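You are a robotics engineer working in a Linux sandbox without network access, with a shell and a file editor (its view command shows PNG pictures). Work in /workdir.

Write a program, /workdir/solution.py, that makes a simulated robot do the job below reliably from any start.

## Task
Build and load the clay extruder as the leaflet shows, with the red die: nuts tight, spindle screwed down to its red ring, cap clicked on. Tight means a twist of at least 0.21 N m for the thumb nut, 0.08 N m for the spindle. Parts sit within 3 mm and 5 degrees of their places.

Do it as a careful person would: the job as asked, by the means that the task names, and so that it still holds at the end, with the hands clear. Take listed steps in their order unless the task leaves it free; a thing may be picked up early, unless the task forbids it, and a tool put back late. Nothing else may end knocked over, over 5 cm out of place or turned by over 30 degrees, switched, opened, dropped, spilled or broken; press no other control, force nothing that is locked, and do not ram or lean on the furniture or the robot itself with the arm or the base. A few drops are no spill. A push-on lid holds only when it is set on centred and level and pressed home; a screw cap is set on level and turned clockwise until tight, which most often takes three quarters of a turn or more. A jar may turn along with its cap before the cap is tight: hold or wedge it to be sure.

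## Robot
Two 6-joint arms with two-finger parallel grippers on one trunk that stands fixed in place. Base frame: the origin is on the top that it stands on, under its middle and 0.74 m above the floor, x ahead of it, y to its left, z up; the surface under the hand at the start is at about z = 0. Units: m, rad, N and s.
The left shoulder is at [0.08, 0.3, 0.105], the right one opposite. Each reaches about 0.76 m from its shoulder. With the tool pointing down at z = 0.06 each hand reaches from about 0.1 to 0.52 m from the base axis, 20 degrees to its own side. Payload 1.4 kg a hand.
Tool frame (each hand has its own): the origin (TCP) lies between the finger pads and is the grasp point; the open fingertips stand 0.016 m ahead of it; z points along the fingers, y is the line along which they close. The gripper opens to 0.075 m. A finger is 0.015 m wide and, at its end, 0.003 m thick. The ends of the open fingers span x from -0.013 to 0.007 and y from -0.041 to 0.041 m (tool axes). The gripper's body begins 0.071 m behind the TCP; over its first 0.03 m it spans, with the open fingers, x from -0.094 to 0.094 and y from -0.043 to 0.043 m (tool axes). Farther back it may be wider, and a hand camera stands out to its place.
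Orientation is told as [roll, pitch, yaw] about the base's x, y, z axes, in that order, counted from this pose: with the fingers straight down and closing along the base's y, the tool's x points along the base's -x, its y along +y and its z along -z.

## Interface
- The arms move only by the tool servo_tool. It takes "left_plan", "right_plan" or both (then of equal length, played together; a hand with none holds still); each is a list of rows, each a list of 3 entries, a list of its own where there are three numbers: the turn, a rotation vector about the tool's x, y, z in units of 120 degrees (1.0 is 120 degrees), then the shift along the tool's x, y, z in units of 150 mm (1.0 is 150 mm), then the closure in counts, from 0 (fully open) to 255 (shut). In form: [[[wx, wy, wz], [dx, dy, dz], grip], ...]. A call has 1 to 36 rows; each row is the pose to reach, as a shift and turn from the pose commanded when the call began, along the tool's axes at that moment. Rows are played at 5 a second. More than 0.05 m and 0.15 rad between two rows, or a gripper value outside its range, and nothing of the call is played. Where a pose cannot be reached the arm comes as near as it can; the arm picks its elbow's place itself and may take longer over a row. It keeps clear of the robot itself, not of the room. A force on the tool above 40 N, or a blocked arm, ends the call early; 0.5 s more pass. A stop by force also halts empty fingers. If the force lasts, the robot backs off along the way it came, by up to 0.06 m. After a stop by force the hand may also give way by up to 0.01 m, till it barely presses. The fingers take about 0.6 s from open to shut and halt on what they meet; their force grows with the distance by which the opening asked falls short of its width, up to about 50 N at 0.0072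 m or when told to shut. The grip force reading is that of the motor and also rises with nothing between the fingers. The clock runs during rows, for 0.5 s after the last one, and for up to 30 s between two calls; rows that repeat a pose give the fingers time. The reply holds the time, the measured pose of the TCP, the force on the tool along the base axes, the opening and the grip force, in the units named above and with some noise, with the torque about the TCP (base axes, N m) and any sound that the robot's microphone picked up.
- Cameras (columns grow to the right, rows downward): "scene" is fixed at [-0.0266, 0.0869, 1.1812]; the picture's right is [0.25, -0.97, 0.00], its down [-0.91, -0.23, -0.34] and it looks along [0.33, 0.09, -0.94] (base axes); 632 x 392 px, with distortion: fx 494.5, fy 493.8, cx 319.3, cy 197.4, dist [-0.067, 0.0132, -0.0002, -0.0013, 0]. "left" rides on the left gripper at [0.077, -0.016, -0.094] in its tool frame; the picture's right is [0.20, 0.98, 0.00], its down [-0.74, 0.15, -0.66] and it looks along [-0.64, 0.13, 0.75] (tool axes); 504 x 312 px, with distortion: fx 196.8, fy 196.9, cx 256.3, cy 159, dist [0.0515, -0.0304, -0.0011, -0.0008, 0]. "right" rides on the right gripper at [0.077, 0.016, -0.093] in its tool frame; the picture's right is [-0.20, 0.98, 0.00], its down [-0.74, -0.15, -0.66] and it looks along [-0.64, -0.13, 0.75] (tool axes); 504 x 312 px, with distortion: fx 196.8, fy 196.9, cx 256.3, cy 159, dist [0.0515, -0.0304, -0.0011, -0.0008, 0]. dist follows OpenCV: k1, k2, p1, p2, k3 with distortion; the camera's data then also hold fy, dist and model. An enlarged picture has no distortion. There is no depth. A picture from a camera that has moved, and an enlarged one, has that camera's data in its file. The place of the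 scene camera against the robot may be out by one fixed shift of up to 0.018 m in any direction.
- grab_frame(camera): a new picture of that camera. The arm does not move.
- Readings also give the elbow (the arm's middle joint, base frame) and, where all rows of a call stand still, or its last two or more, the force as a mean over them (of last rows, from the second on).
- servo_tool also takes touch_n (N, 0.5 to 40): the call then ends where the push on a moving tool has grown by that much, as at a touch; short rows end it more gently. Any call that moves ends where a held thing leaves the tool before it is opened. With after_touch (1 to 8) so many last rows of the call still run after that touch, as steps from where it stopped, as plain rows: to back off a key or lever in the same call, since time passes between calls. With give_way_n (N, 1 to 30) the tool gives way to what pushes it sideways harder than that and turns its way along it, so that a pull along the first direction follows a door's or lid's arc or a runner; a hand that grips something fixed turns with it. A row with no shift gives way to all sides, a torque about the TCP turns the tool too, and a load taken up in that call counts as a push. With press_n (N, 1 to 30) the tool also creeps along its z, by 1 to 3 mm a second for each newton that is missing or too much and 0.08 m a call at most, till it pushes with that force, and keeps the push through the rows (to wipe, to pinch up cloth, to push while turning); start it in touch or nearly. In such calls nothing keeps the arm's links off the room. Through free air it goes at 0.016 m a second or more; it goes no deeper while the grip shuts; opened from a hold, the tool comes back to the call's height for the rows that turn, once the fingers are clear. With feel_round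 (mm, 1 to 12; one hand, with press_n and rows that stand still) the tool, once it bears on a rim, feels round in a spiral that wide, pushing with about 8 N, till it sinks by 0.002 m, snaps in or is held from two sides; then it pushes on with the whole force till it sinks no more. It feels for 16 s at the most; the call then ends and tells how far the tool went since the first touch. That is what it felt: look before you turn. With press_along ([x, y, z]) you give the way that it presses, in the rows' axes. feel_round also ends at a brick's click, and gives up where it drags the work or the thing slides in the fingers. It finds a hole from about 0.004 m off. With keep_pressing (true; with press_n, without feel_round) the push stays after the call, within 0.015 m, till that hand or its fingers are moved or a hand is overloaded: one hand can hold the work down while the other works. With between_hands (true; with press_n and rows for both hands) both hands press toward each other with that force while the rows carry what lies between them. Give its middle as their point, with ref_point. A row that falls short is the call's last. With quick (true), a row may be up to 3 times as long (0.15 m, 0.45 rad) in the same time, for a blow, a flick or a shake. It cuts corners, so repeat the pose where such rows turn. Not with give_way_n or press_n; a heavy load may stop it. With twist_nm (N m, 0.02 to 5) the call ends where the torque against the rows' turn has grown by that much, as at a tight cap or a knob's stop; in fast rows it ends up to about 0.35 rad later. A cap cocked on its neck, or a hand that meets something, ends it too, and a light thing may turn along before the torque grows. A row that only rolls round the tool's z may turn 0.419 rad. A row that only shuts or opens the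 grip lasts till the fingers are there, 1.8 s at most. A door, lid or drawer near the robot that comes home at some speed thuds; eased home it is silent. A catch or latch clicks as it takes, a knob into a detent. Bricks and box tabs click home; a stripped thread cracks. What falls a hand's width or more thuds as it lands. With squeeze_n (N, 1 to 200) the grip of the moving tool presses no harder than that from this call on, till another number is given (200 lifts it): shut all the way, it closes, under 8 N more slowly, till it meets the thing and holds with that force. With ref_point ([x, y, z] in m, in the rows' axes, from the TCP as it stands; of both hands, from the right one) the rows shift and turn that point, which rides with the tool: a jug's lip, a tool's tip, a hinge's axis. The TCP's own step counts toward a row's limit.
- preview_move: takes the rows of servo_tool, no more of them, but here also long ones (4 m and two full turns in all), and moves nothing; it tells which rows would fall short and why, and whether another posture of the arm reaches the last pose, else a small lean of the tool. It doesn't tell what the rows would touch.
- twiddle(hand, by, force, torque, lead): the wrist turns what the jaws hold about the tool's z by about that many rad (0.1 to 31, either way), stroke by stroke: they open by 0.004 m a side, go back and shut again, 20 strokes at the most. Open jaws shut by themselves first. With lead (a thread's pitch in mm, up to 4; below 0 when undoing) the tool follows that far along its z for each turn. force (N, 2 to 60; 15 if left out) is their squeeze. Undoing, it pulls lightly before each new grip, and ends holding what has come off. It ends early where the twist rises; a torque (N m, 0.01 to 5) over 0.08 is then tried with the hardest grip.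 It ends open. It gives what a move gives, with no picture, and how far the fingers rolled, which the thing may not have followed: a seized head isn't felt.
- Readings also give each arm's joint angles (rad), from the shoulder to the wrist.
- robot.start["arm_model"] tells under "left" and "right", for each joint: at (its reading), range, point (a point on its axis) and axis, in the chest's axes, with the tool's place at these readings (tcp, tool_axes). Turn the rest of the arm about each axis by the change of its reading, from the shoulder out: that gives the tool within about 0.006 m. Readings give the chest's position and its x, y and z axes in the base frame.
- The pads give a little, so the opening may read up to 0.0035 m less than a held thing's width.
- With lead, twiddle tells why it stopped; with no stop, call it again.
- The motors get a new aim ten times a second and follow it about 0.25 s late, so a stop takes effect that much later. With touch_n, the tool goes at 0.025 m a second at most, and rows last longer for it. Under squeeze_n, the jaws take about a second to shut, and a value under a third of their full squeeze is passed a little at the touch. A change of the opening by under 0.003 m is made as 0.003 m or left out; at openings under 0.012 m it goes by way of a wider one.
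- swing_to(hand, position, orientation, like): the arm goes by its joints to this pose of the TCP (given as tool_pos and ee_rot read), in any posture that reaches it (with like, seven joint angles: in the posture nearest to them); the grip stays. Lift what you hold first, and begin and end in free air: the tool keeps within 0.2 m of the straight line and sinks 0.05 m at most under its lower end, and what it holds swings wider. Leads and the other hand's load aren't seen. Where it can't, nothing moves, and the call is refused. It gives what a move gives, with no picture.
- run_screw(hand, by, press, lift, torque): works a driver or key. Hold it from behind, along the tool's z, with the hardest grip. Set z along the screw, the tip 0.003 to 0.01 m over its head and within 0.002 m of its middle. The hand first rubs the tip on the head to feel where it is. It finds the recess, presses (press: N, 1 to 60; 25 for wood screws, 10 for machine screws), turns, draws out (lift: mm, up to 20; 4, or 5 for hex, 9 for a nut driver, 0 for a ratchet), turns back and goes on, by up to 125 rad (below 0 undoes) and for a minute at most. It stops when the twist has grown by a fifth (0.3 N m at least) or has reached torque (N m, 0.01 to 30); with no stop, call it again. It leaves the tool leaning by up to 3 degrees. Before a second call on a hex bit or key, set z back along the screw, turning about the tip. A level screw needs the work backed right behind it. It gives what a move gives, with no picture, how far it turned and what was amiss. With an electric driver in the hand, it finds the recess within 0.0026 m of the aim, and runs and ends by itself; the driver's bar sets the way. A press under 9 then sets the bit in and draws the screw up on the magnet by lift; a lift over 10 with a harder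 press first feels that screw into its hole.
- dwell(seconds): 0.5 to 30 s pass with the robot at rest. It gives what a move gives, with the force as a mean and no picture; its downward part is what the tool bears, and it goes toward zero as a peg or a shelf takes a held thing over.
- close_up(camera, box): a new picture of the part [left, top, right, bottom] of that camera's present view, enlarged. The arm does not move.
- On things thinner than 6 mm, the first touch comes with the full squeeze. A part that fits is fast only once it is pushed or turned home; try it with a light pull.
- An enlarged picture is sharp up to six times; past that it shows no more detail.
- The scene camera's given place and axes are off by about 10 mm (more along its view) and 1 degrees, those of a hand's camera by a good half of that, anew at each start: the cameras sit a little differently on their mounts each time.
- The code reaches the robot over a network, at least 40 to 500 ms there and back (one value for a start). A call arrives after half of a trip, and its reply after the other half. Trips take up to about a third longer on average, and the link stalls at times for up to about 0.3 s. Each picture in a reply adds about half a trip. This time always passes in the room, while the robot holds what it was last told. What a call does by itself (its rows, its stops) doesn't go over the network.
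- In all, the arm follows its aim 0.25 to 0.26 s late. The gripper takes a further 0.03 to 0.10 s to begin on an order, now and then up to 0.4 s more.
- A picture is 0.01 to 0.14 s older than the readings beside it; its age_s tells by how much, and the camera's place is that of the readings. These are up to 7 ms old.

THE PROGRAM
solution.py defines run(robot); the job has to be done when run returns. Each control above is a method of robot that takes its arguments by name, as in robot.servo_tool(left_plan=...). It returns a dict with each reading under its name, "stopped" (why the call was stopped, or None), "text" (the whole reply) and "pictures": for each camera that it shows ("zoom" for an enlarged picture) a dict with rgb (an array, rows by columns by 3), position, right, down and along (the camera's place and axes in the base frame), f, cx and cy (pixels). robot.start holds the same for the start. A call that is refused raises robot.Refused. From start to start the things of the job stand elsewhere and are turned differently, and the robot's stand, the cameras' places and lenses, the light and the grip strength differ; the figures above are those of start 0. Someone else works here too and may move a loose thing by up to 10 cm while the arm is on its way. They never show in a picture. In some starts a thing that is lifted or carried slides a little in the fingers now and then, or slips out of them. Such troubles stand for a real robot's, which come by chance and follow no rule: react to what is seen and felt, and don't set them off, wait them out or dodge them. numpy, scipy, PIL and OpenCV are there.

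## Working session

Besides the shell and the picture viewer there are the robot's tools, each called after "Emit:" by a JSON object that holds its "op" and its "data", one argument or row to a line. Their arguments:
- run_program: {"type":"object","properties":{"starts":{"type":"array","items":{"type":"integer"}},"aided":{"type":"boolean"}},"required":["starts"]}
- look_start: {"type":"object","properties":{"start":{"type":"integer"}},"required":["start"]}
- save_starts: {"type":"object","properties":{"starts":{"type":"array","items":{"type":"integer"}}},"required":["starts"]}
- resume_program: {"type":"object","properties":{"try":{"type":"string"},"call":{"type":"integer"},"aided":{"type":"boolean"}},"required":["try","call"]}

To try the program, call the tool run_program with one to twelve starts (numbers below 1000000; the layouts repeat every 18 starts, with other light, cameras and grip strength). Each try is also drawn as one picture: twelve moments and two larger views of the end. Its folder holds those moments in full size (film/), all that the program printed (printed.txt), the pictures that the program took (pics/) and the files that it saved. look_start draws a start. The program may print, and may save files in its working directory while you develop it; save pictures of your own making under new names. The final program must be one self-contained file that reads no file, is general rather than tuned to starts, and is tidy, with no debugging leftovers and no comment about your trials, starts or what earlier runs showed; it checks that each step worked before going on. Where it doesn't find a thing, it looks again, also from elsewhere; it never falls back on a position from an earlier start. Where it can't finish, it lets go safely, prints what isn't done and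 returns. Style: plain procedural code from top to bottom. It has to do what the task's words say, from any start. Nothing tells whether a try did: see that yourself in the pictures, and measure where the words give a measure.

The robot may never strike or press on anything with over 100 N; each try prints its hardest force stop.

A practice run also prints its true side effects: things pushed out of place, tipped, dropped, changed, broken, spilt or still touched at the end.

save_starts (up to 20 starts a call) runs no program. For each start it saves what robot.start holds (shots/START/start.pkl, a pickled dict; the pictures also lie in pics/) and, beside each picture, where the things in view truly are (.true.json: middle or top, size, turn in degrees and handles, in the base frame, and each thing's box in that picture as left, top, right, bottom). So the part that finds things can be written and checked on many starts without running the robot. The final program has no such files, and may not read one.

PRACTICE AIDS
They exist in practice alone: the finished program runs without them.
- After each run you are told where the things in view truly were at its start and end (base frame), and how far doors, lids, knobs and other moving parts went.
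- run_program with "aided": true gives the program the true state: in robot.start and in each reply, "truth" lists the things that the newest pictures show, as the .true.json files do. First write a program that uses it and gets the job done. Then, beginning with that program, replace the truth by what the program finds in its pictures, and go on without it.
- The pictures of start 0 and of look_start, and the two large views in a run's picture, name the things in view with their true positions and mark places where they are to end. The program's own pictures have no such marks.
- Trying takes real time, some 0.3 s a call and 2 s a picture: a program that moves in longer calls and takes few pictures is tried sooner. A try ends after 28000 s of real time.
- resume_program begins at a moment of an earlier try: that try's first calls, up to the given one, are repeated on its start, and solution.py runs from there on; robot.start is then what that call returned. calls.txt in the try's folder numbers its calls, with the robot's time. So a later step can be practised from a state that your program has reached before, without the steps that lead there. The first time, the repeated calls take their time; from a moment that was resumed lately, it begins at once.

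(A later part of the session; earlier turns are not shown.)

View /workdir/runs/042_start7/film.png

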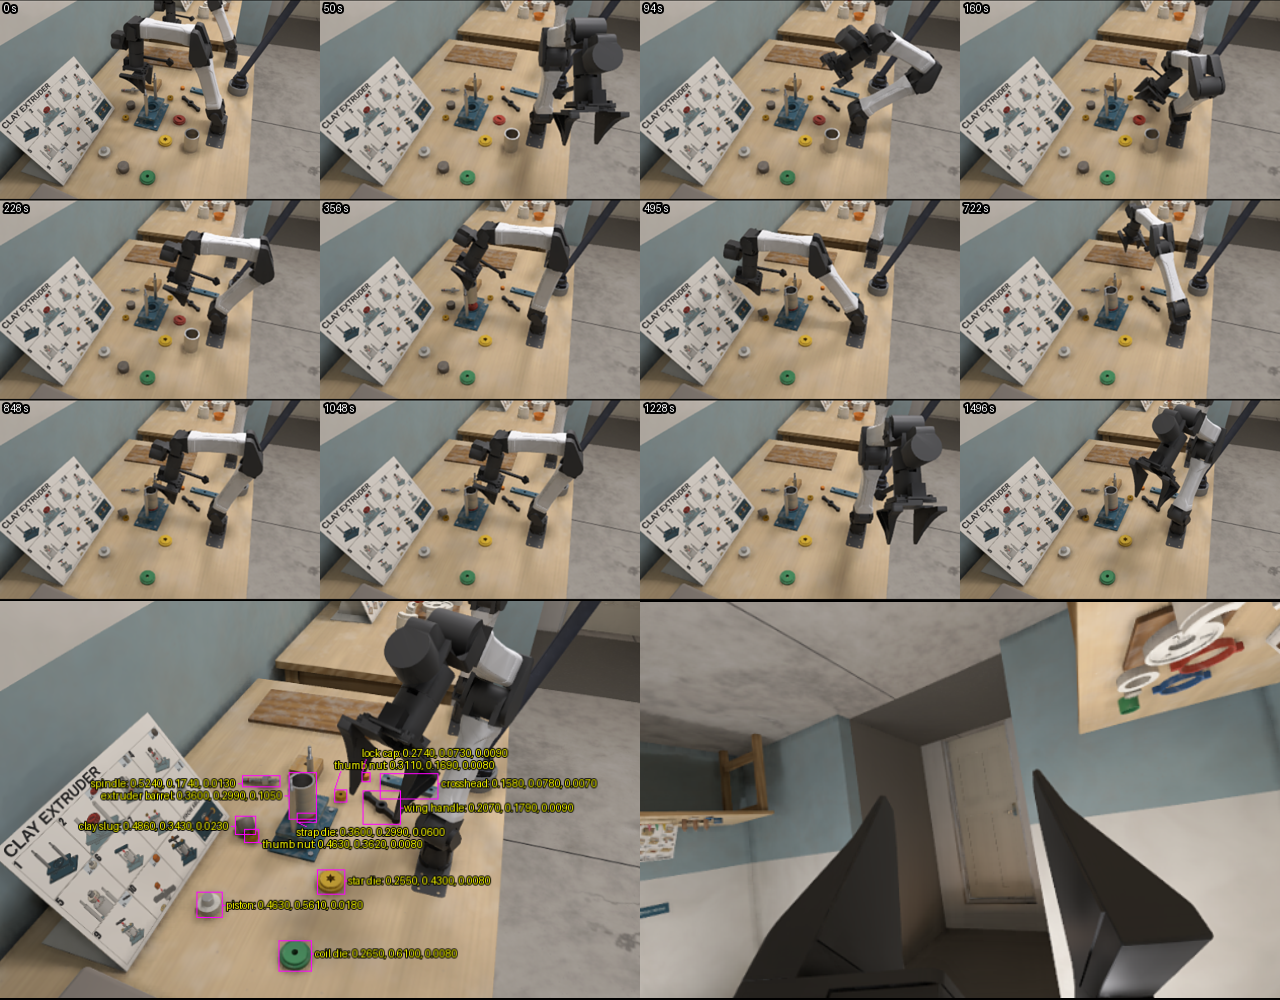

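```bash
cd /workdir && wc -l src/*.py && cat src/1_geometry.py src/2_shapes.py src/3_fit.py
```

```text
   63 src/1_geometry.py
   84 src/2_shapes.py
  154 src/3_fit.py
  116 src/4_arm.py
  119 src/5_motion.py
  205 src/6_find.py
  144 src/7_route.py
  102 src/8_calibrate.py
  108 src/9_grasp.py
  222 src/A_handle.py
   50 src/B_screw.py
  233 src/C_job.py
 1600 total
"""Builds and loads the clay extruder.

The scene camera finds the parts and the hand camera calibrates the working arm on the stand. Each part is then
measured by its outline, picked, measured again in the hand, set in its place by sight and touch, and checked.
Poses are 4 x 4 matrices in metres; the shapes of things are given in millimetres.
"""
import cv2
import numpy as np
from numpy.linalg import inv as inverse, norm
from scipy.ndimage import gaussian_filter1d
from scipy.optimize import least_squares
from scipy.sparse.csgraph import dijkstra
from scipy.spatial import ConvexHull
from scipy.spatial.transform import Rotation


class Setback(Exception):
    """A step did not work; the text says what was seen or felt."""


# ---------------------------------------------------------------- poses

def shift(x=0., y=0., z=0.):
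    pose = np.eye(4)
    pose[:3, 3] = x, y, z
    return pose


def spin(axis, angle):
    """Turns about the x, y or z axis (0, 1, 2) for one angle or an array of them."""
    pose = np.zeros(np.shape(angle) + (4, 4)) + np.eye(4)
    i, j = (axis + 1) % 3, (axis + 2) % 3
    pose[..., i, i] = pose[..., j, j] = np.cos(angle)
    pose[..., j, i] = np.sin(angle)
    pose[..., i, j] = -np.sin(angle)
    return pose


def frame(position=(0, 0, 0), turn=(0, 0, 0)):
    pose = shift(*position)
    pose[:3, :3] = Rotation.from_rotvec(turn).as_matrix()
    return pose


def rotvec(pose):
    return Rotation.from_matrix(pose[..., :3, :3].reshape(-1, 3, 3)).as_rotvec().reshape(pose.shape[:-2] + (3,))


def apply(pose, points):
    return np.asarray(points, float) @ pose[:3, :3].T + pose[:3, 3]


def nudged(pose, change, pivot):
    """The pose shifted by change[:3] and turned by change[3:] about the pivot."""
    return frame(pivot + change[:3], change[3:]) @ shift(*-pivot) @ pose


def heading(pose):
    return np.arctan2(pose[1, 0], pose[0, 0])


def wrapped(angle, period=2 * np.pi):
    return (angle + period / 2) % period - period / 2
# ---------------------------------------------------------------- shapes

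COLOURS = dict(table=(190, 165, 125), red=(182, 74, 58), steel=(150, 146, 140), mirror=(140, 126, 106),
               clay=(125, 116, 104), white=(200, 193, 175), blue=(60, 90, 101), black=(60, 60, 58),
               brass=(150, 112, 33), orange=(215, 125, 55), hole=(70, 60, 48), finger=(50, 48, 45),
               green=(55, 140, 80), yellow=(215, 180, 50), wood=(175, 135, 85))


def solid(colour, points, radius=0.):
    """A convex solid. For clearances it counts as its bounding box with corners of that radius."""
    points = np.array(points, float) / 1000
    hull, low, high = ConvexHull(points), points.min(0), points.max(0)
    return dict(colour=colour, points=points[hull.vertices], planes=np.unique(hull.equations.round(6), axis=0),
                middle=(low + high) / 2, half=(high - low) / 2, radius=radius / 1000)


def lathe(colour, profile, x=0, y=0, sides=36, phase=0):
    """Solid of revolution from (radius, height) pairs."""
    angles = np.arange(sides) * 2 * np.pi / sides + phase
    return solid(colour, [(x + r * np.cos(a), y + r * np.sin(a), z) for r, z in profile for a in angles], max(profile)[0])


def rod(colour, radius, low, high, x=0, y=0, bevel=0, foot=0):
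    return lathe(colour, [(radius - foot, low), (radius, low + foot), (radius, high - bevel), (radius - bevel, high)], x, y)


def disc(colour, radius, height, x=0, y=0, sides=36, phase=0):
    return lathe(colour, [(radius, height - .1), (radius, height + .05)], x, y, sides, phase)


def slab(colour, half_x, half_y, low, high, bevel=0):
    return solid(colour, [(i * (half_x - cut), j * (half_y - cut), z) for i in (-1, 1) for j in (-1, 1)
                          for cut, z in ((0, low), (0, high - bevel), (bevel, high))])


def die_shape(colour):
    return [rod(colour, 28, 0, 10, bevel=1), rod(colour, 22.5, 10, 16, bevel=1.5)]


def post_shape(y):
    return [rod('blue', 11, 5.5, 39.5, 0, y), rod('mirror', 7.5, 50.3, 166.7, 0, y), disc('steel', 7.5, 166.7, 0, y),
            rod('steel', 4, 166.7, 196.7, 0, y, bevel=1.3)] + [disc('steel', 6.6, 11.7, x, y * 1.332, 6, np.pi / 6) for x in (-42, 42)]


POST = .056
SHAPES = {
    'stand': [slab('blue', 55, 88, 0, 5.5), slab('blue', 37.8, 71.8, 39.5, 50.3)] + post_shape(56) + post_shape(-56),
    'die': die_shape('red'),
    'barrel': [rod('table', 28.5, 0, 84.9), disc('steel', 28.5, 85), disc('hole', 23.5, 85.05)],
    'slug': [rod('clay', 21, 0, 30, bevel=3, foot=3)],
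    'piston': [rod('white', 22.6, 0, 18), rod('steel', 11, 18, 36, bevel=1.5)],
    'crosshead': [slab('blue', 73, 16, 0, 14, bevel=1), disc('hole', 6.2, 14)] + [disc('hole', 4.7, 14, x) for x in (-56, 56)],
    'nut': [rod('brass', 14.8, 4.5, 16), rod('brass', 8.5, 0, 4.5)],
    'spindle': [rod('steel', 6, 18, 58), rod('steel', 6, -1, 14, foot=1.5), rod('red', 6.1, 14, 18), rod('steel', 14, 58, 72),
                rod('steel', 6, 72, 91), rod('steel', 4, 91, 101, bevel=1)],
    'handle': [rod('black', 14, 0, 18), slab('black', 52, 5.8, 2.3, 16)] + [rod('black', 9.9, 0, 18, x, 0, 2, 2) for x in (-52, 52)],
    'cap': [rod('orange', 11, 0, 17, bevel=2.5)],
    'green die': die_shape('green'),
    'yellow die': die_shape('yellow'),
    'block': [slab('wood', 35, 35, 0, 34), disc('hole', 6.5, 34)],
    'bag': [slab('clay', 70, 120, 0, 85, bevel=10)],
    'leaflet': [slab('white', 4, 215, 0, 325)]}
FINGER = [(16, -6, 6, 2.5), (-11, -28, 6, 7), (-50, -60, 5, 25), (-70, -90, 5, 25)]  # z, x from, x to, thickness
LYING = {'spindle': shift(z=.0125) @ spin(1, np.radians(82)) @ shift(z=-.0505)}
SYMMETRY = {'stand': np.pi, 'crosshead': np.pi, 'handle': np.pi, 'spindle': 2 * np.pi, 'block': np.pi / 2, 'bag': np.pi}


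def corners(shape):
    return np.vstack([part['points'] for part in shape])


def middle_of(thing):
    points = corners(SHAPES[thing['kind']])
    return apply(thing['pose'], (points.min(0) + points.max(0)) / 2)


def height_of(kind):
    return corners(SHAPES[kind])[:, 2].max()


def hand_shape(gap):
    body = solid('finger', [(x, y, z) for x in (-94, 8) for y in (-55, 55) for z in (-101, -70)])
    return [body] + [solid('finger', [(x, side * (500 * gap + y), z) for z, low, high, thick in FINGER for x in (low, high)
                                      for y in (0, thick)]) for side in (-1, 1)]
# ---------------------------------------------------------------- fitting outlines to pictures

def tint(rgb):
    """Two chroma channels and a weak lightness channel; their differences do not depend on the light."""
    return np.log(np.asarray(rgb, np.float32) + 10) @ np.array([[1, 0, .1], [-1, -1, .1], [0, 1, .1]], np.float32)


TINTS = {name: tint(rgb) for name, rgb in COLOURS.items()}


def axes_of(picture):
    pose = shift(*picture['position'])
    pose[:3, :3] = Rotation.from_matrix(np.array([picture[axis] for axis in ('right', 'down', 'along')]).T).as_matrix()
    return pose


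def make_view(picture, pose):
    smooth = cv2.GaussianBlur(np.asarray(picture['rgb'], np.float32), (0, 0), 1.)
    return dict(smooth=smooth, tint=tint(smooth), pose=pose, f=picture['f'], centre=np.array([picture['cx'], picture['cy']]),
                size=np.array(smooth.shape[1::-1]))


def pixels(view, points):
    local = apply(inverse(view['pose']), points)
    return view['centre'] + view['f'] * local[..., :2] / np.maximum(local[..., 2:], 1e-3)


def rays(view, pixel):
    flat = (np.asarray(pixel, float) - view['centre']) / view['f']
    return np.concatenate([flat, np.ones_like(flat[..., :1])], -1) @ view['pose'][:3, :3].T


def first_hit(view, pixel, bodies):
    """Depth and colour name of what the bodies (solids, pose) show at these pixels."""
    depth = np.full(len(pixel), np.inf)
    colour = np.full(len(pixel), 'table', dtype=object)
    way = rays(view, pixel)
    for solids, pose in bodies:
        eye, local = apply(inverse(pose), view['pose'][:3, 3]), way @ pose[:3, :3]
        for part in solids:
            slope = local @ part['planes'][:, :3].T
            reach = -(part['planes'] @ np.append(eye, 1)) / np.where(slope == 0, 1e-12, slope)
            enter = np.where(slope < 0, reach, 0).max(1)
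            hit = (enter < np.where(slope >= 0, reach, np.inf).min(1)) & (enter < depth)
            depth[hit], colour[hit] = enter[hit], part['colour']
    return depth, colour


def outline(view, solids, pose, others, spacing=4):
    """Visible outline points of a body, their normals in the picture and the step of tint across them."""
    points, normals, own = [], [], []
    for part in solids:
        if apply(inverse(view['pose']) @ pose, part['points'])[:, 2].min() < .01:
            continue
        flat = pixels(view, apply(pose, part['points']))
        loop = cv2.convexHull(flat.astype(np.float32), returnPoints=False)[:, 0]
        sides = flat[np.roll(loop, -1)] - flat[loop]
        ends = np.cumsum(norm(sides, axis=1))
        at = np.arange(spacing / 2, ends[-1], spacing)
        i = np.searchsorted(ends, at)
        length = norm(sides[i], axis=1)
        share = ((ends[i] - at) / length)[:, None]
        points.append(share * part['points'][loop[i]] + (1 - share) * part['points'][np.roll(loop, -1)[i]])
        normals.append(sides[i][:, ::-1] * [1, -1] / length[:, None])
        own += [part['colour']] * len(i)
    if not own:
        return np.zeros((0, 3)), np.zeros((0, 2)), np.zeros((0, 3))
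    points, normals, own = np.vstack(points), np.vstack(normals), np.array(own, dtype=object)
    flat = pixels(view, apply(pose, points))
    keep = ((flat > 6) & (flat < view['size'] - 7)).all(1)
    points, normals, own, flat = points[keep], normals[keep], own[keep], flat[keep]
    bodies = [(solids, pose)] + list(others)
    depth, inner = first_hit(view, flat - .3 * normals, bodies)
    _, outer = first_hit(view, flat + .3 * normals, bodies)
    _, deeper = first_hit(view, flat - 3 * normals, bodies)
    _, farther = first_hit(view, flat + 3 * normals, bodies)
    step = np.array([TINTS[a] - TINTS[b] for a, b in zip(inner, outer)]).reshape(-1, 3)
    keep = (inner == own) & (inner == deeper) & (outer == farther) & (norm(step, axis=1) > .13)
    keep &= depth > apply(inverse(view['pose']) @ pose, points)[:, 2] - .006
    return points[keep], normals[keep], step[keep]


def sample(image, pixel):
    pixel = pixel.astype(np.float32)
    return cv2.remap(image, pixel[..., 0], pixel[..., 1], cv2.INTER_LINEAR, borderMode=cv2.BORDER_REPLICATE)


def likeness(seen, step):
    """How well the seen steps of tint match the expected ones, 0 to 1."""
    size = norm(step, axis=-1)
    along = (seen * step).sum(-1) / size
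    across = np.sqrt(np.maximum((seen ** 2).sum(-1) - along ** 2, 0))
    return np.clip((along - .6 * across) / (.6 * size), 0, 1)


def best_shift(view, flat, normals, step, reach):
    """The shift in the picture that lays an outline best on the edges there."""
    pick = slice(None, None, max(1, len(flat) // 120))
    flat, normals, step = flat[pick], normals[pick], step[pick]
    axis = np.linspace(-reach, reach, 2 * int(min(reach / 2, 25)) + 1)
    shifts = np.stack(np.meshgrid(axis, axis), -1).reshape(-1, 1, 2)
    gap = max(3, 1.2 * (axis[1] - axis[0]))
    seen = sample(view['tint'], flat - gap * normals + shifts) - sample(view['tint'], flat + gap * normals + shifts)
    score = likeness(seen, step).mean(1) - .03 * (shifts[:, 0] ** 2).sum(1) / reach ** 2
    return shifts[score.argmax(), 0], score.max()


def edges_near(view, flat, normals, step, reach):
    """Offsets along the normals to the edges within reach, and their likeness to the expected edge."""
    offsets = np.arange(-reach - 4, reach + 5)
    line = flat[:, None] + offsets[:, None] * normals[:, None]
    colours, tints = sample(view['smooth'], line), sample(view['tint'], line)
    slope = norm(colours[:, 2:] - colours[:, :-2], axis=-1)
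    before, here, after = slope[:, 2:-4], slope[:, 3:-3], slope[:, 4:-2]
    peak = (here > before) & (here >= after) & (here > 3)
    fine = .5 * (before - after) / np.minimum(before - 2 * here + after, -1e-6)
    seen = (tints[:, :-8] + tints[:, 2:-6] - tints[:, 6:-2] - tints[:, 8:]) / 2
    return offsets[4:-4] + np.clip(fine, -.5, .5), likeness(seen, step[:, None]) * peak


def fit(view, solids, guess, spread, others=(), search=0., pivot=None):
    """Pose of a body from its outline. spread: prior errors (3 shifts, 3 turns) or their covariance."""
    pivot = apply(guess, corners(solids).mean(0)) if pivot is None else pivot
    prior = inverse(np.diag(np.square(spread)) if np.ndim(spread) == 1 else spread)
    change, found = np.zeros(6), dict(pose=guess, score=0., count=0, weight=prior)
    distance = apply(inverse(view['pose']), pivot)[2]
    stages = [(14, (8, 6, 4, 3)), (6, (3, 2, 1.5)), (4, (1.5, 1.2, 1.2))]
    for stage, (reach, widths) in enumerate(stages):
        pose = nudged(guess, change, pivot)
        points, normals, step = outline(view, solids, pose, others)
        if len(points) < 12:
            return found
        flat = pixels(view, apply(pose, points))
        if stage == 0 and search:
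            flat = flat + best_shift(view, flat, normals, step, max(6, search * view['f'] / abs(distance)))[0]
        offsets, match = edges_near(view, flat, normals, step, reach)
        rows = np.arange(len(points))
        now = np.zeros(len(points))
        for width in widths:
            vote = match * np.exp(-.5 * ((offsets - now[:, None]) / width) ** 2)
            best = vote.argmax(1)
            weight = vote[rows, best] * (match[rows, best] > .15) / (2.5 * width ** 2)
            for _ in range(2):
                moved = [pixels(view, apply(nudged(guess, change + d, pivot), points)) for d in np.eye(7, 6, -1) * 1e-5]
                along = ((np.array(moved) - flat) * normals).sum(-1)
                slope = (along[1:] - along[0]).T / 1e-5
                total = slope.T @ (weight[:, None] * slope) + prior
                update = np.linalg.solve(total, slope.T @ (weight * (offsets[rows, best] - along[0])) - prior @ change)
                change = change + update
                now = along[0] + slope @ update
    miss = offsets[rows, best] - now
    good = (match[rows, best] > .25) & (abs(miss) < 1.5)
    return dict(pose=nudged(guess, change, pivot), score=good.mean(), count=good.sum(), weight=total, change=change,
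                points=points, normals=normals, good=good, seen=flat + offsets[rows, best][:, None] * normals, miss=miss)
```

```bash
cd /workdir && cat src/4_arm.py src/5_motion.py src/6_find.py
```

```text
# ---------------------------------------------------------------- the arm's kinematics and errors

LOW = np.array([-2.5, -1.536, .035, -1.536, -1.536, -2.059])
HIGH = np.array([2.5, 2.059, 3.054, 1.536, 1.536, 2.059])
UPPER_ARM, FOREARM, WRIST, HAND = .264, (.245, 0, .06), .074, (-.044, 0, -.1663)
DOWNWARD = np.diag([-1., 1, -1, 1])
LEFT_CAMERA = dict(position=(.077, -.016, -.093), right=(.2032, .9791, .0009), down=(-.7384, .1539, -.6566),
                   along=(-.643, .1328, .7542))
# What the readings do not show, as (typical value, spread); the calibration estimates it.
ERRORS = dict(offset=([0] * 6, [.002] + [.04] * 5), mount=([0] * 6, [.008, .008, .012] + [.008] * 3),
              base=([0, 0, -.003, 0, -.015, 0], [1e-5, 1e-5, .004, .005, .006, 1e-5]),
              sag=([.001, .002, .007, .014], [.001, .001, .003, .006]), slack=([.003] * 4, [.002] * 4),
              play=([0] * 6, [.002, 1e-5, 1e-5, 1e-5, .001, .001]), stand=([0] * 3, [.05, .05, .1]))


def links(joints):
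    """Frames of the upper arm, the forearm, the wrist and the tool, from the arm's foot."""
    q = np.moveaxis(np.asarray(joints), -1, 0)
    upper = spin(2, q[0]) @ shift(.02) @ spin(1, q[1])
    fore = upper @ shift(z=UPPER_ARM) @ spin(1, q[2] - np.pi / 2)
    wrist = fore @ shift(*FOREARM) @ spin(1, q[3] - np.pi / 2)
    return upper, fore, wrist, wrist @ shift(z=-WRIST) @ spin(0, q[4]) @ spin(2, q[5]) @ shift(*HAND) @ DOWNWARD


def base_of(arm):
    return arm['foot'] @ frame(*np.split(arm['errors']['base'], 2))


def tool_at(arm, joints):
    return base_of(arm) @ links(joints)[3]


def solve_links(tool):
    """Joint angles for one tool pose from the arm's foot, or an array of them; NaN where the arm is too short."""
    hand = tool @ DOWNWARD @ inverse(shift(*HAND))
    x, y, z = np.moveaxis(hand[..., :3, 3], -1, 0)
    yaw = np.arctan2(y, x)
    local = spin(2, -yaw) @ hand
    pitch = np.arctan2(local[..., 0, 2], local[..., 2, 2])
    out, up = np.hypot(x, y) - .02 + WRIST * np.sin(pitch), z + WRIST * np.cos(pitch)
    fore = norm(FOREARM)
    cosine = (out ** 2 + up ** 2 - UPPER_ARM ** 2 - fore ** 2) / (2 * UPPER_ARM * fore)
    bend = np.arccos(np.where(abs(cosine) < 1, cosine, np.nan))
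    shoulder = np.arctan2(out, up) - np.arctan2(fore * np.sin(bend), UPPER_ARM + fore * cosine)
    elbow = bend + np.arctan2(FOREARM[2], FOREARM[0])
    return np.stack([yaw, shoulder, elbow, wrapped(pitch + np.pi - shoulder - elbow),
                     -np.arcsin(np.clip(local[..., 1, 2], -1, 1)), np.arctan2(local[..., 1, 0], local[..., 1, 1])], -1)


def joints_for(arm, tool):
    return solve_links(inverse(base_of(arm)) @ tool)


def jacobian(joints):
    """Shift and turn of the TCP, in base axes, for each radian of each joint."""
    tools = links(joints + np.eye(7, 6, -1) * 1e-6)[3]
    return np.c_[tools[1:, :3, 3] - tools[0, :3, 3], rotvec(tools[1:] @ inverse(tools[0]))].T / 1e-6


def burden(joints):
    """The torques of the arm's own weight on its joints."""
    upper, fore, wrist, tool = links(joints)
    outward = spin(2, np.asarray(joints)[..., 0])[..., :3, 0]
    mass = (tool @ [-.04, 0, -.11, 1])[..., :3]
    shoulder, elbow, pitch, hand = [(point * outward).sum(-1) for point in (upper[..., :3, 3], fore[..., :3, 3], wrist[..., :3, 3], mass)]
    sideways = (np.cross(mass - (wrist @ [0, 0, -WRIST, 1])[..., :3], [0, 0, -1]) * wrist[..., :3, 0]).sum(-1)
    return 9.8 * np.stack([0 * hand, 1.2 * elbow + .9 * (pitch + hand) - 3 * shoulder, .9 * (pitch + hand - 2 * elbow),
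                           .9 * (hand - pitch), .7 * sideways, 0 * hand], -1)


def bending(arm, joints):
    """How far the true joints lie from the motors: fixed offsets, and sag and slack under the arm's weight."""
    torque = burden(joints)
    return arm['errors']['offset'] + torque * np.pad(arm['errors']['sag'], 1) + np.tanh(torque / .05) * np.pad(arm['errors']['slack'], 1)


def true_joints(arm, motor_angles, way):
    return motor_angles + bending(arm, motor_angles) + arm['errors']['play'] * way


def motors_for(arm, joints):
    return joints - bending(arm, joints - arm['errors']['offset'])


def leeway(arm, joints):
    """Distance to the nearest joint limit, negative where the joints cannot be reached."""
    angles = joints - arm['errors']['offset']
    return np.nan_to_num(np.minimum(angles - LOW, HIGH - angles).min(-1), nan=-1.)


def mount_of(arm):
    mount = axes_of(LEFT_CAMERA)
    if arm['hand'] == 'right':
        mount = np.diag([1, -1, 1, 1]) @ mount @ np.diag([-1, 1, 1, 1])
    return mount @ frame(*np.split(arm['errors']['mount'], 2))


def reading(arm, name):
    return np.array(arm['reply'][arm['hand'] + '_' + name])


def motors(arm):
    """The motors' angles; they follow from the tool's reading more finely than they are read themselves."""
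    q, side = reading(arm, 'joint angles'), np.sign(arm['foot'][1, 3])
    coarse = np.array([-side * q[0], q[1], q[3], q[4], side * (q[5] - np.pi / 2), side * q[6]])
    tool = frame(reading(arm, 'tool_pos'), Rotation.from_euler('xyz', reading(arm, 'ee_rot')).as_rotvec()) @ DOWNWARD
    fine = solve_links(inverse(arm['foot']) @ tool)
    return fine if abs(fine - coarse).max() < .006 else coarse


def joints_now(arm):
    return true_joints(arm, motors(arm), arm['way'])


def tool_now(arm):
    return tool_at(arm, joints_now(arm))
# ---------------------------------------------------------------- moving the soft joints

STICTION = np.array([8, 7, 10, 15, 17, 17]) / 1000  # how far a joint trails its aim, and more for each N m of burden
RUBBING = np.array([0, 2, 1.6, 5, 25, 0]) / 1000
DROOP = np.array([0, .1, .5, 1, 10, 0]) / 1000
STIFFNESS = np.array([80, 80, 70, 11, 9, 8])
WEIGHTS = dict(die=.3, barrel=1.85, slug=.7, piston=.8, crosshead=1.6, nut=.5, spindle=1., handle=.3, cap=.05)


def new_arm(robot, hand):
    arm = dict(robot=robot, hand=hand, foot=shift(.06, .3 if hand == 'left' else -.3, .105), reply=robot.start, grip=0,
               way=np.zeros(6), errors={name: np.array(value, float) for name, (value, _) in ERRORS.items()},
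               lenses=robot.start['pictures'], scene=axes_of(robot.start['pictures']['scene']), things=[], held=None,
               stiction=STICTION, heard='', bare=np.zeros((0, 3)), dice=np.random.default_rng(0))
    anchor(arm)
    return arm


def call(arm, control, **arguments):
    """Uses one of the robot's controls, keeps its readings and sounds, and notes which way each motor last turned."""
    before = motors(arm)
    try:
        arm['reply'] = getattr(arm['robot'], control)(**arguments)
    except arm['robot'].Refused as refusal:
        raise Setback(f'a move was refused ({refusal})')
    arm['heard'] += str(arm['reply'].get('heard', ''))
    arm['way'] = np.clip(arm['way'] + (motors(arm) - before) / .002, -1, 1)
    return arm['reply']


def anchor(arm):
    """Makes the commanded pose known by commanding the place where the arm stands."""
    arm['aim'] = np.clip(motors(arm), LOW + .01, HIGH - .01)
    tool = arm['foot'] @ links(arm['aim'])[3]
    angles = Rotation.from_matrix((tool @ DOWNWARD)[:3, :3]).as_euler('xyz')
    call(arm, 'swing_to', hand=arm['hand'], position=tool[:3, 3].tolist(), orientation=angles.tolist())


def divide(start, goal, step=.04, turn=.12):
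    """Evenly spaced joint rows from start to goal with no more than this shift and turn of the tool in each."""
    ends = links(np.linspace(start, goal, 21))[3]
    moves = inverse(ends[:-1]) @ ends[1:]
    count = 20 * max(norm(moves[:, :3, 3], axis=1).max() / step, norm(rotvec(moves), axis=1).max() / turn)
    return list(np.linspace(start, goal, int(count) + 2)[1:])


def play(arm, aims, **options):
    """Plays rows of motor angles. Returns why the arm stopped early, or None."""
    aims = list(np.clip(aims, LOW + .002, HIGH - .002))
    aims = [row for a, b in zip([arm['aim']] + aims, aims) for row in divide(a, b, .049, .148)]
    for first in range(0, len(aims), 36):
        batch = aims[first:first + 36]
        moves = inverse(links(arm['aim'])[3]) @ links(batch)[3]
        rows = [[(rotvec(move) / np.radians(120)).tolist(), (move[:3, 3] / .15).tolist(), arm['grip']] for move in moves]
        reply = call(arm, 'servo_tool', **{arm['hand'] + '_plan': rows}, **options)
        arm['aim'] = batch[-1]
        stopped = reply['stopped'] or ('out of reach' if 'out of reach' in reply['text'] else None)
        if stopped:
            anchor(arm)
            return stopped
    return None


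def strain(arm, joints, push, twist):
    """How far the motors must aim beyond the joints to bear the held part, push it down and twist it clockwise."""
    if not arm['held']:
        return np.zeros(6)
    force = np.array([0, 0, WEIGHTS[arm['held']['kind']] - push])
    lever = links(joints)[3][:3, :3] @ middle_of(arm['held'])
    return jacobian(joints).T @ np.r_[force, np.cross(lever, force) - [0, 0, twist]] / STIFFNESS


def follow(arm, path, push=0., twist=0., **options):
    """Moves the motors along a path, leading each joint by its friction so that it arrives, and learns that friction."""
    path = np.array([motors(arm)] + list(path))
    steps, whole, torques = np.diff(path, axis=0), path[-1] - path[0], burden(path[1:])
    ways = np.where(abs(steps) > .002, np.sign(steps), np.sign(whole) * (abs(whole) > .0015))
    plain = np.array([row + strain(arm, row, push, twist) for row in path[1:]]) - DROOP * torques
    aims = list(plain + ways * (arm['stiction'] + RUBBING * abs(torques)))
    stopped = play(arm, aims + [aims[-1]] * 2 + [plain[-1]], **options)
    if not (stopped or push or twist):
        short = np.clip((path[-1] - motors(arm)) * ways[-1], -.01, .01) * (whole * ways[-1] > .04)
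        arm['stiction'] = np.clip(arm['stiction'] + .15 * short, STICTION / 3, STICTION * 2)
    return stopped


def between(start, goal, step=.01):
    """Tool poses along the straight line from start to goal."""
    turn = rotvec(inverse(start) @ goal)
    count = int(max(norm(goal[:3, 3] - start[:3, 3]) / step, norm(turn) / .1)) + 1
    return np.array([shift(*(goal - start)[:3, 3] * share) @ start @ frame(turn=turn * share) for share in np.linspace(0, 1, count + 1)[1:]])


def aims_for(arm, tools):
    joints = joints_for(arm, np.array(tools))
    if leeway(arm, joints).min() < -.02:
        raise Setback('a pose is out of reach')
    return motors_for(arm, joints)


def glide(arm, goal, step=.01, **options):
    """Moves the tool in a straight line."""
    return follow(arm, aims_for(arm, between(tool_now(arm), goal, step)), **options)


def settle(arm, goal, tolerance=.0007, tries=7):
    """Repeats a move until the fingertips stand at the goal, to twice the tolerance in height."""
    for _ in range(tries):
        tool = tool_now(arm)
        if norm((tool - goal)[:3] @ [0, 0, .016, 1] * [1, 1, .5]) < tolerance and norm(rotvec(inverse(goal) @ tool)) < .012:
            break
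        follow(arm, aims_for(arm, [goal]))


def set_gap(arm, gap, **options):
    """Opens or shuts the fingers. Returns the gap that they reach."""
    arm['grip'] = int(np.clip(round(255 * (1 - gap / .075)), 0, 255))
    play(arm, [arm['aim']] * 3, **options)
    return reading(arm, 'finger_gap')
# ---------------------------------------------------------------- finding things on the table

COUNTS = {'stand': 1, 'die': 1, 'green die': 1, 'yellow die': 1, 'cap': 1, 'nut': 2, 'crosshead': 1, 'handle': 1,
          'block': 1, 'bag': 1, 'barrel': 1, 'piston': 1, 'slug': 2, 'spindle': 1}
SEEN = .22  # the least quality of a measurement that counts
CELL = .0025
GRID = np.stack(np.meshgrid(np.arange(.02, .8, CELL), np.arange(-1, 1, CELL), indexing='ij'), -1)


def camera_pose(arm, camera):
    return arm['scene'] if camera == 'scene' else tool_now(arm) @ mount_of(arm)


def look(arm, camera, points=None, margin=0.):
    """An enlarged view of these points and a margin in metres round them, or the whole view. None if out of sight."""
    lens, pose = arm['lenses'][camera], camera_pose(arm, camera)
    size = np.array(np.shape(lens['rgb'])[1::-1])
    middle, half = size / 2, size / 2
    if points is not None:
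        local = apply(inverse(pose), points)
        if local[:, 2].min() < .01:
            return None
        flat = np.clip(local[:, :2] / local[:, 2:], -1.4, 1.4)
        radial = np.polyval([*lens.get('dist', [0, 0])[1::-1], 1], (flat ** 2).sum(1, keepdims=True))
        flat = flat * radial * lens['f'] + [lens['cx'], lens['cy']]
        middle = (flat.min(0) + flat.max(0)) / 2
        if (middle < 0).any() or (middle > size).any():
            return None
        half = size / 2 * np.clip(((np.ptp(flat, axis=0) + 2 * margin * lens['f'] / local[:, 2].mean()) / size).max(), 1 / 6, 1)
        middle = np.clip(middle, half, size - half)
    box = np.r_[middle - half, middle + half].round().astype(int).tolist()
    return make_view(arm['robot'].close_up(camera=camera, box=box)['pictures']['zoom'], pose)


def likelihood(tints, colour):
    """How much these tints, counted from the table's, speak for a colour, 0 to 1."""
    table = np.exp(-.5 * ((tints / [.05, .06, .12]) ** 2).sum(-1))
    if colour == 'table':
        return table / (table + .1)
    expected = TINTS[colour] - TINTS['table']
    chroma, lightness = .04 + .17 * norm(expected[:2]), .15 if colour in ('steel', 'mirror', 'brass') else .075
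    own = np.exp(-.5 * (((tints - expected) / [chroma, chroma, lightness]) ** 2).sum(-1))
    return own / (own + table + .1)


def plan_view(view, height):
    """The view's tints laid on the grid at this height, counted from the table's; far off where nothing is seen."""
    flat = pixels(view, np.dstack([GRID, np.full(GRID.shape[:2], height)]))
    seen = ((flat > 0) & (flat < view['size'] - 1)).all(-1)
    tints = sample(view['tint'], np.clip(flat, -1, 9999))
    table = seen & (abs(GRID - [.35, 0]) < [.25, .6]).all(-1)
    return np.where(seen[..., None], tints - np.median(tints[table], 0) if table.any() else 9, 9)


def footprint(kind, pose):
    """The colours that a thing shows from above, cell by cell, and the height at which it shows most."""
    reach = int(norm(apply(pose, corners(SHAPES[kind]))[:, :2], axis=1).max() / CELL) + 6
    cells = np.stack(np.meshgrid(*[np.arange(-reach, reach + 1)] * 2, indexing='ij'), -1)
    above = dict(pose=shift(z=10) @ spin(0, np.pi), f=10 / CELL, centre=np.zeros(2))
    depth, colour = first_hit(above, cells.reshape(-1, 2) * [1, -1], [(SHAPES[kind], pose)])
    return colour.reshape(cells.shape[:2]), 10 - np.median(depth[np.isfinite(depth)])


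def candidates(view, kind, count, taken):
    """The likeliest poses of a kind of thing, by its colours and its shape from above, with bare table round it."""
    lying = LYING.get(kind, np.eye(4))
    colours, height = footprint(kind, lying)
    tints = plan_view(view, height)
    body = (colours != 'table').astype(np.uint8)
    masks = {name: colours == name for name in set(colours.ravel()) if (colours == name).sum() > 8}
    masks['table'] = cv2.dilate(body, np.ones((11, 11))) - cv2.dilate(body, np.ones((5, 5)))
    chances = {name: np.float32(likelihood(tints, name)) for name in masks}
    yaws, scores = np.arange(0, SYMMETRY.get(kind, .1), np.radians(10)), []
    for yaw in yaws:
        turn = cv2.getRotationMatrix2D((len(body) // 2,) * 2, np.degrees(yaw), 1)
        sums = {name: cv2.filter2D(chances[name], -1, cv2.warpAffine(np.float32(mask), turn, body.shape),
                                   borderType=cv2.BORDER_CONSTANT) for name, mask in masks.items()}
        scores.append(sums.pop('table') / masks['table'].sum() * sum(sums.values()) / body.sum())
    best, found = np.max(scores, 0) * ~taken, []
    while len(found) < count and best.max() > .12:
        cell = np.unravel_index(best.argmax(), best.shape)
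        found.append(shift(*GRID[cell]) @ spin(2, yaws[np.argmax([score[cell] for score in scores])]) @ lying)
        best[norm(GRID - GRID[cell], axis=-1) < .025] = 0
    return found


def agreement(view, solids, pose, others=()):
    """How well a body's colours at this pose match the view, 0 to 1; NaN if it is mostly hidden."""
    flat = pixels(view, apply(pose, corners(solids)))
    room = .3 * np.ptp(flat, axis=0).max()
    low, high = np.maximum(flat.min(0) - room, 0), np.minimum(flat.max(0) + room, view['size'] - 1)
    spots = np.stack(np.meshgrid(*np.linspace(low, high, 40).T), -1).reshape(-1, 2)
    (depth, colour), (hiding, _) = first_hit(view, spots, [(solids, pose)]), first_hit(view, spots, others)
    own, table = (colour != 'table') & (depth < hiding), np.isinf(depth) & np.isinf(hiding)
    inside = ((flat > 0) & (flat < view['size'])).all(1).mean()
    if (depth < hiding).sum() * inside < .45 * np.isfinite(depth).sum() or min(own.sum(), table.sum()) < 10:
        return np.nan
    tints = sample(view['tint'], spots[None])[0]
    strange = norm((tints - TINTS['table']) * [1, 1, .3], axis=1)
    tints = tints - np.median(tints[table & (strange <= np.median(strange[table]))], 0)
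    return sum(likelihood(tints[own & (colour == name)], name).sum() for name in set(colour[own])) / own.sum()


def bodies(things, but=None):
    return [(SHAPES[thing['kind']], thing['pose']) for thing in things if thing is not but]


def in_view(arm, camera, but=None):
    """The bodies that may hide a thing from this camera or stand behind it."""
    known = bodies([thing for thing in arm['things'] if thing['kind'] not in ('leaflet', 'bag')], but)
    if camera == 'scene':
        return known
    return known + [(hand_shape(reading(arm, 'finger_gap')), tool_now(arm))]


def slot_along_y(view, pose):
    """The die's pose, turned so that its y axis runs along the slot: the darkest line across the boss."""
    poses = pose @ spin(2, np.radians(np.arange(-90, 90, 1.)))
    line = [(x, y, .016) for x in (-.0015, 0, .0015) for y in np.linspace(-.012, .012, 25)]
    lightness = sample(view['smooth'], np.array([pixels(view, apply(turned, line)) for turned in poses])).mean((1, 2))
    return poses[gaussian_filter1d(lightness, 4, mode='wrap').argmin()]


def measure(arm, camera, kind, guess, doubt, but=None):
    """Fits a thing that stands on the table within doubt of the guess. Returns its pose and the quality (0 to 1, or NaN)."""
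    shape, others = SHAPES[kind], in_view(arm, camera, but)
    view = look(arm, camera, apply(guess, corners(shape)), doubt + .008)
    if view is None:
        return guess, np.nan
    height = .015 if camera == 'scene' else .002
    spread = [doubt + .002, doubt + .002, height, .01, .01, .15 if kind in SYMMETRY else 1e-3]
    found = fit(view, shape, guess, spread, others, search=doubt)
    found = fit(view, shape, found['pose'], spread, others, search=.003)
    pose = slot_along_y(view, found['pose']) if kind == 'die' else found['pose']
    return pose, found['score'] * agreement(view, shape, pose, others) * min(1, found['count'] / 25)


def on_table(arm, camera, kind, pose, give=0.):
    """The pose moved along the line of sight until the thing rests on the table, whose height may be out by the give."""
    lying, eye = LYING.get(kind, np.eye(4)), camera_pose(arm, camera)[:3, 3]
    foot = pose @ inverse(lying)
    place = eye + (foot[:3, 3] - eye) * (eye[2] - np.clip(foot[2, 3], -give, give)) / (eye[2] - foot[2, 3])
    return shift(*place) @ spin(2, heading(foot)) @ lying


def covered(things):
    """The cells of the grid that these things cover."""
    taken = np.zeros(GRID.shape[:2], np.uint8)
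    for solids, pose in bodies(things):
        cells = (apply(pose, corners(solids))[:, :2] - GRID[0, 0]) / CELL
        cv2.fillConvexPoly(taken, cv2.convexHull(np.int32(cells[:, ::-1])), 1)
    return taken > 0


def out_of_reach(arm):
    """The cells of the grid that are too far from the shoulder on the stand's side to matter."""
    sides = [np.sign(thing['pose'][1, 3]) for thing in arm['things'] if thing['kind'] == 'stand'] or [-1, 1]
    return np.min([norm(GRID - [.06, .3 * side], axis=-1) for side in sides], 0) > .66


def find_leaflet(view):
    """The leaflet leans back from the nearest long side of the largest white patch."""
    white = np.uint8((likelihood(plan_view(view, 0), 'white') > .4) & (GRID[..., 0] > .3))
    patches = cv2.findContours(cv2.dilate(white, np.ones((3, 3))), cv2.RETR_EXTERNAL, cv2.CHAIN_APPROX_SIMPLE)[0]
    if not patches:
        return []
    loop = cv2.approxPolyDP(cv2.convexHull(max(patches, key=cv2.contourArea)), 4, True)[:, 0]
    loop = GRID[loop[:, 1], loop[:, 0]]
    sides = [(a, b) for a, b in zip(loop, np.roll(loop, 1, 0)) if .2 < norm(a - b) < .5]
    if not sides:
        return []
    a, b = min(sides, key=lambda side: side[0][0] + side[1][0])
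    yaw = wrapped(np.arctan2(*(b - a)[::-1]) + np.pi / 2, np.pi)
    return [dict(kind='leaflet', pose=shift(*(a + b) / 2) @ spin(2, yaw) @ spin(1, np.radians(35)))]


def bare_table(view):
    """Points of the table that this view shows with nothing near them."""
    bare = cv2.blur(np.float32(likelihood(plan_view(view, 0), 'table') > .5), (28, 28))[::8, ::8] > .93
    return np.c_[GRID[::8, ::8][bare], np.zeros(bare.sum())]


def missing(arm):
    kinds = [thing['kind'] for thing in arm['things']]
    return {kind: count - kinds.count(kind) for kind, count in COUNTS.items() if kinds.count(kind) < count}


def scan(arm, camera):
    """Adds to the list of things those that are missing from it and that this camera shows now."""
    view = look(arm, camera)
    if camera == 'scene':
        arm['bare'] = np.vstack([arm['bare'], bare_table(view)])
        if not any(thing['kind'] == 'leaflet' for thing in arm['things']):
            arm['things'] += find_leaflet(view)
    for kind, count in missing(arm).items():
        found = []
        for guess in candidates(view, kind, count + 3, covered(arm['things']) | out_of_reach(arm)):
            pose, quality = measure(arm, camera, kind, guess, .03 if kind in ('stand', 'bag') else .01)
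            found.append((np.nan_to_num(quality), dict(kind=kind, pose=on_table(arm, camera, kind, pose))))
            if sum(quality > .45 for quality, _ in found) >= count:
                break
        for quality, thing in sorted(found, key=lambda item: -item[0]):
            cell = np.clip(((thing['pose'][:2, 3] - GRID[0, 0]) / CELL).astype(int), 0, np.array(GRID.shape[:2]) - 1)
            if quality > SEEN and kind in missing(arm) and not covered(arm['things'])[tuple(cell)]:
                arm['things'].append(thing)
```

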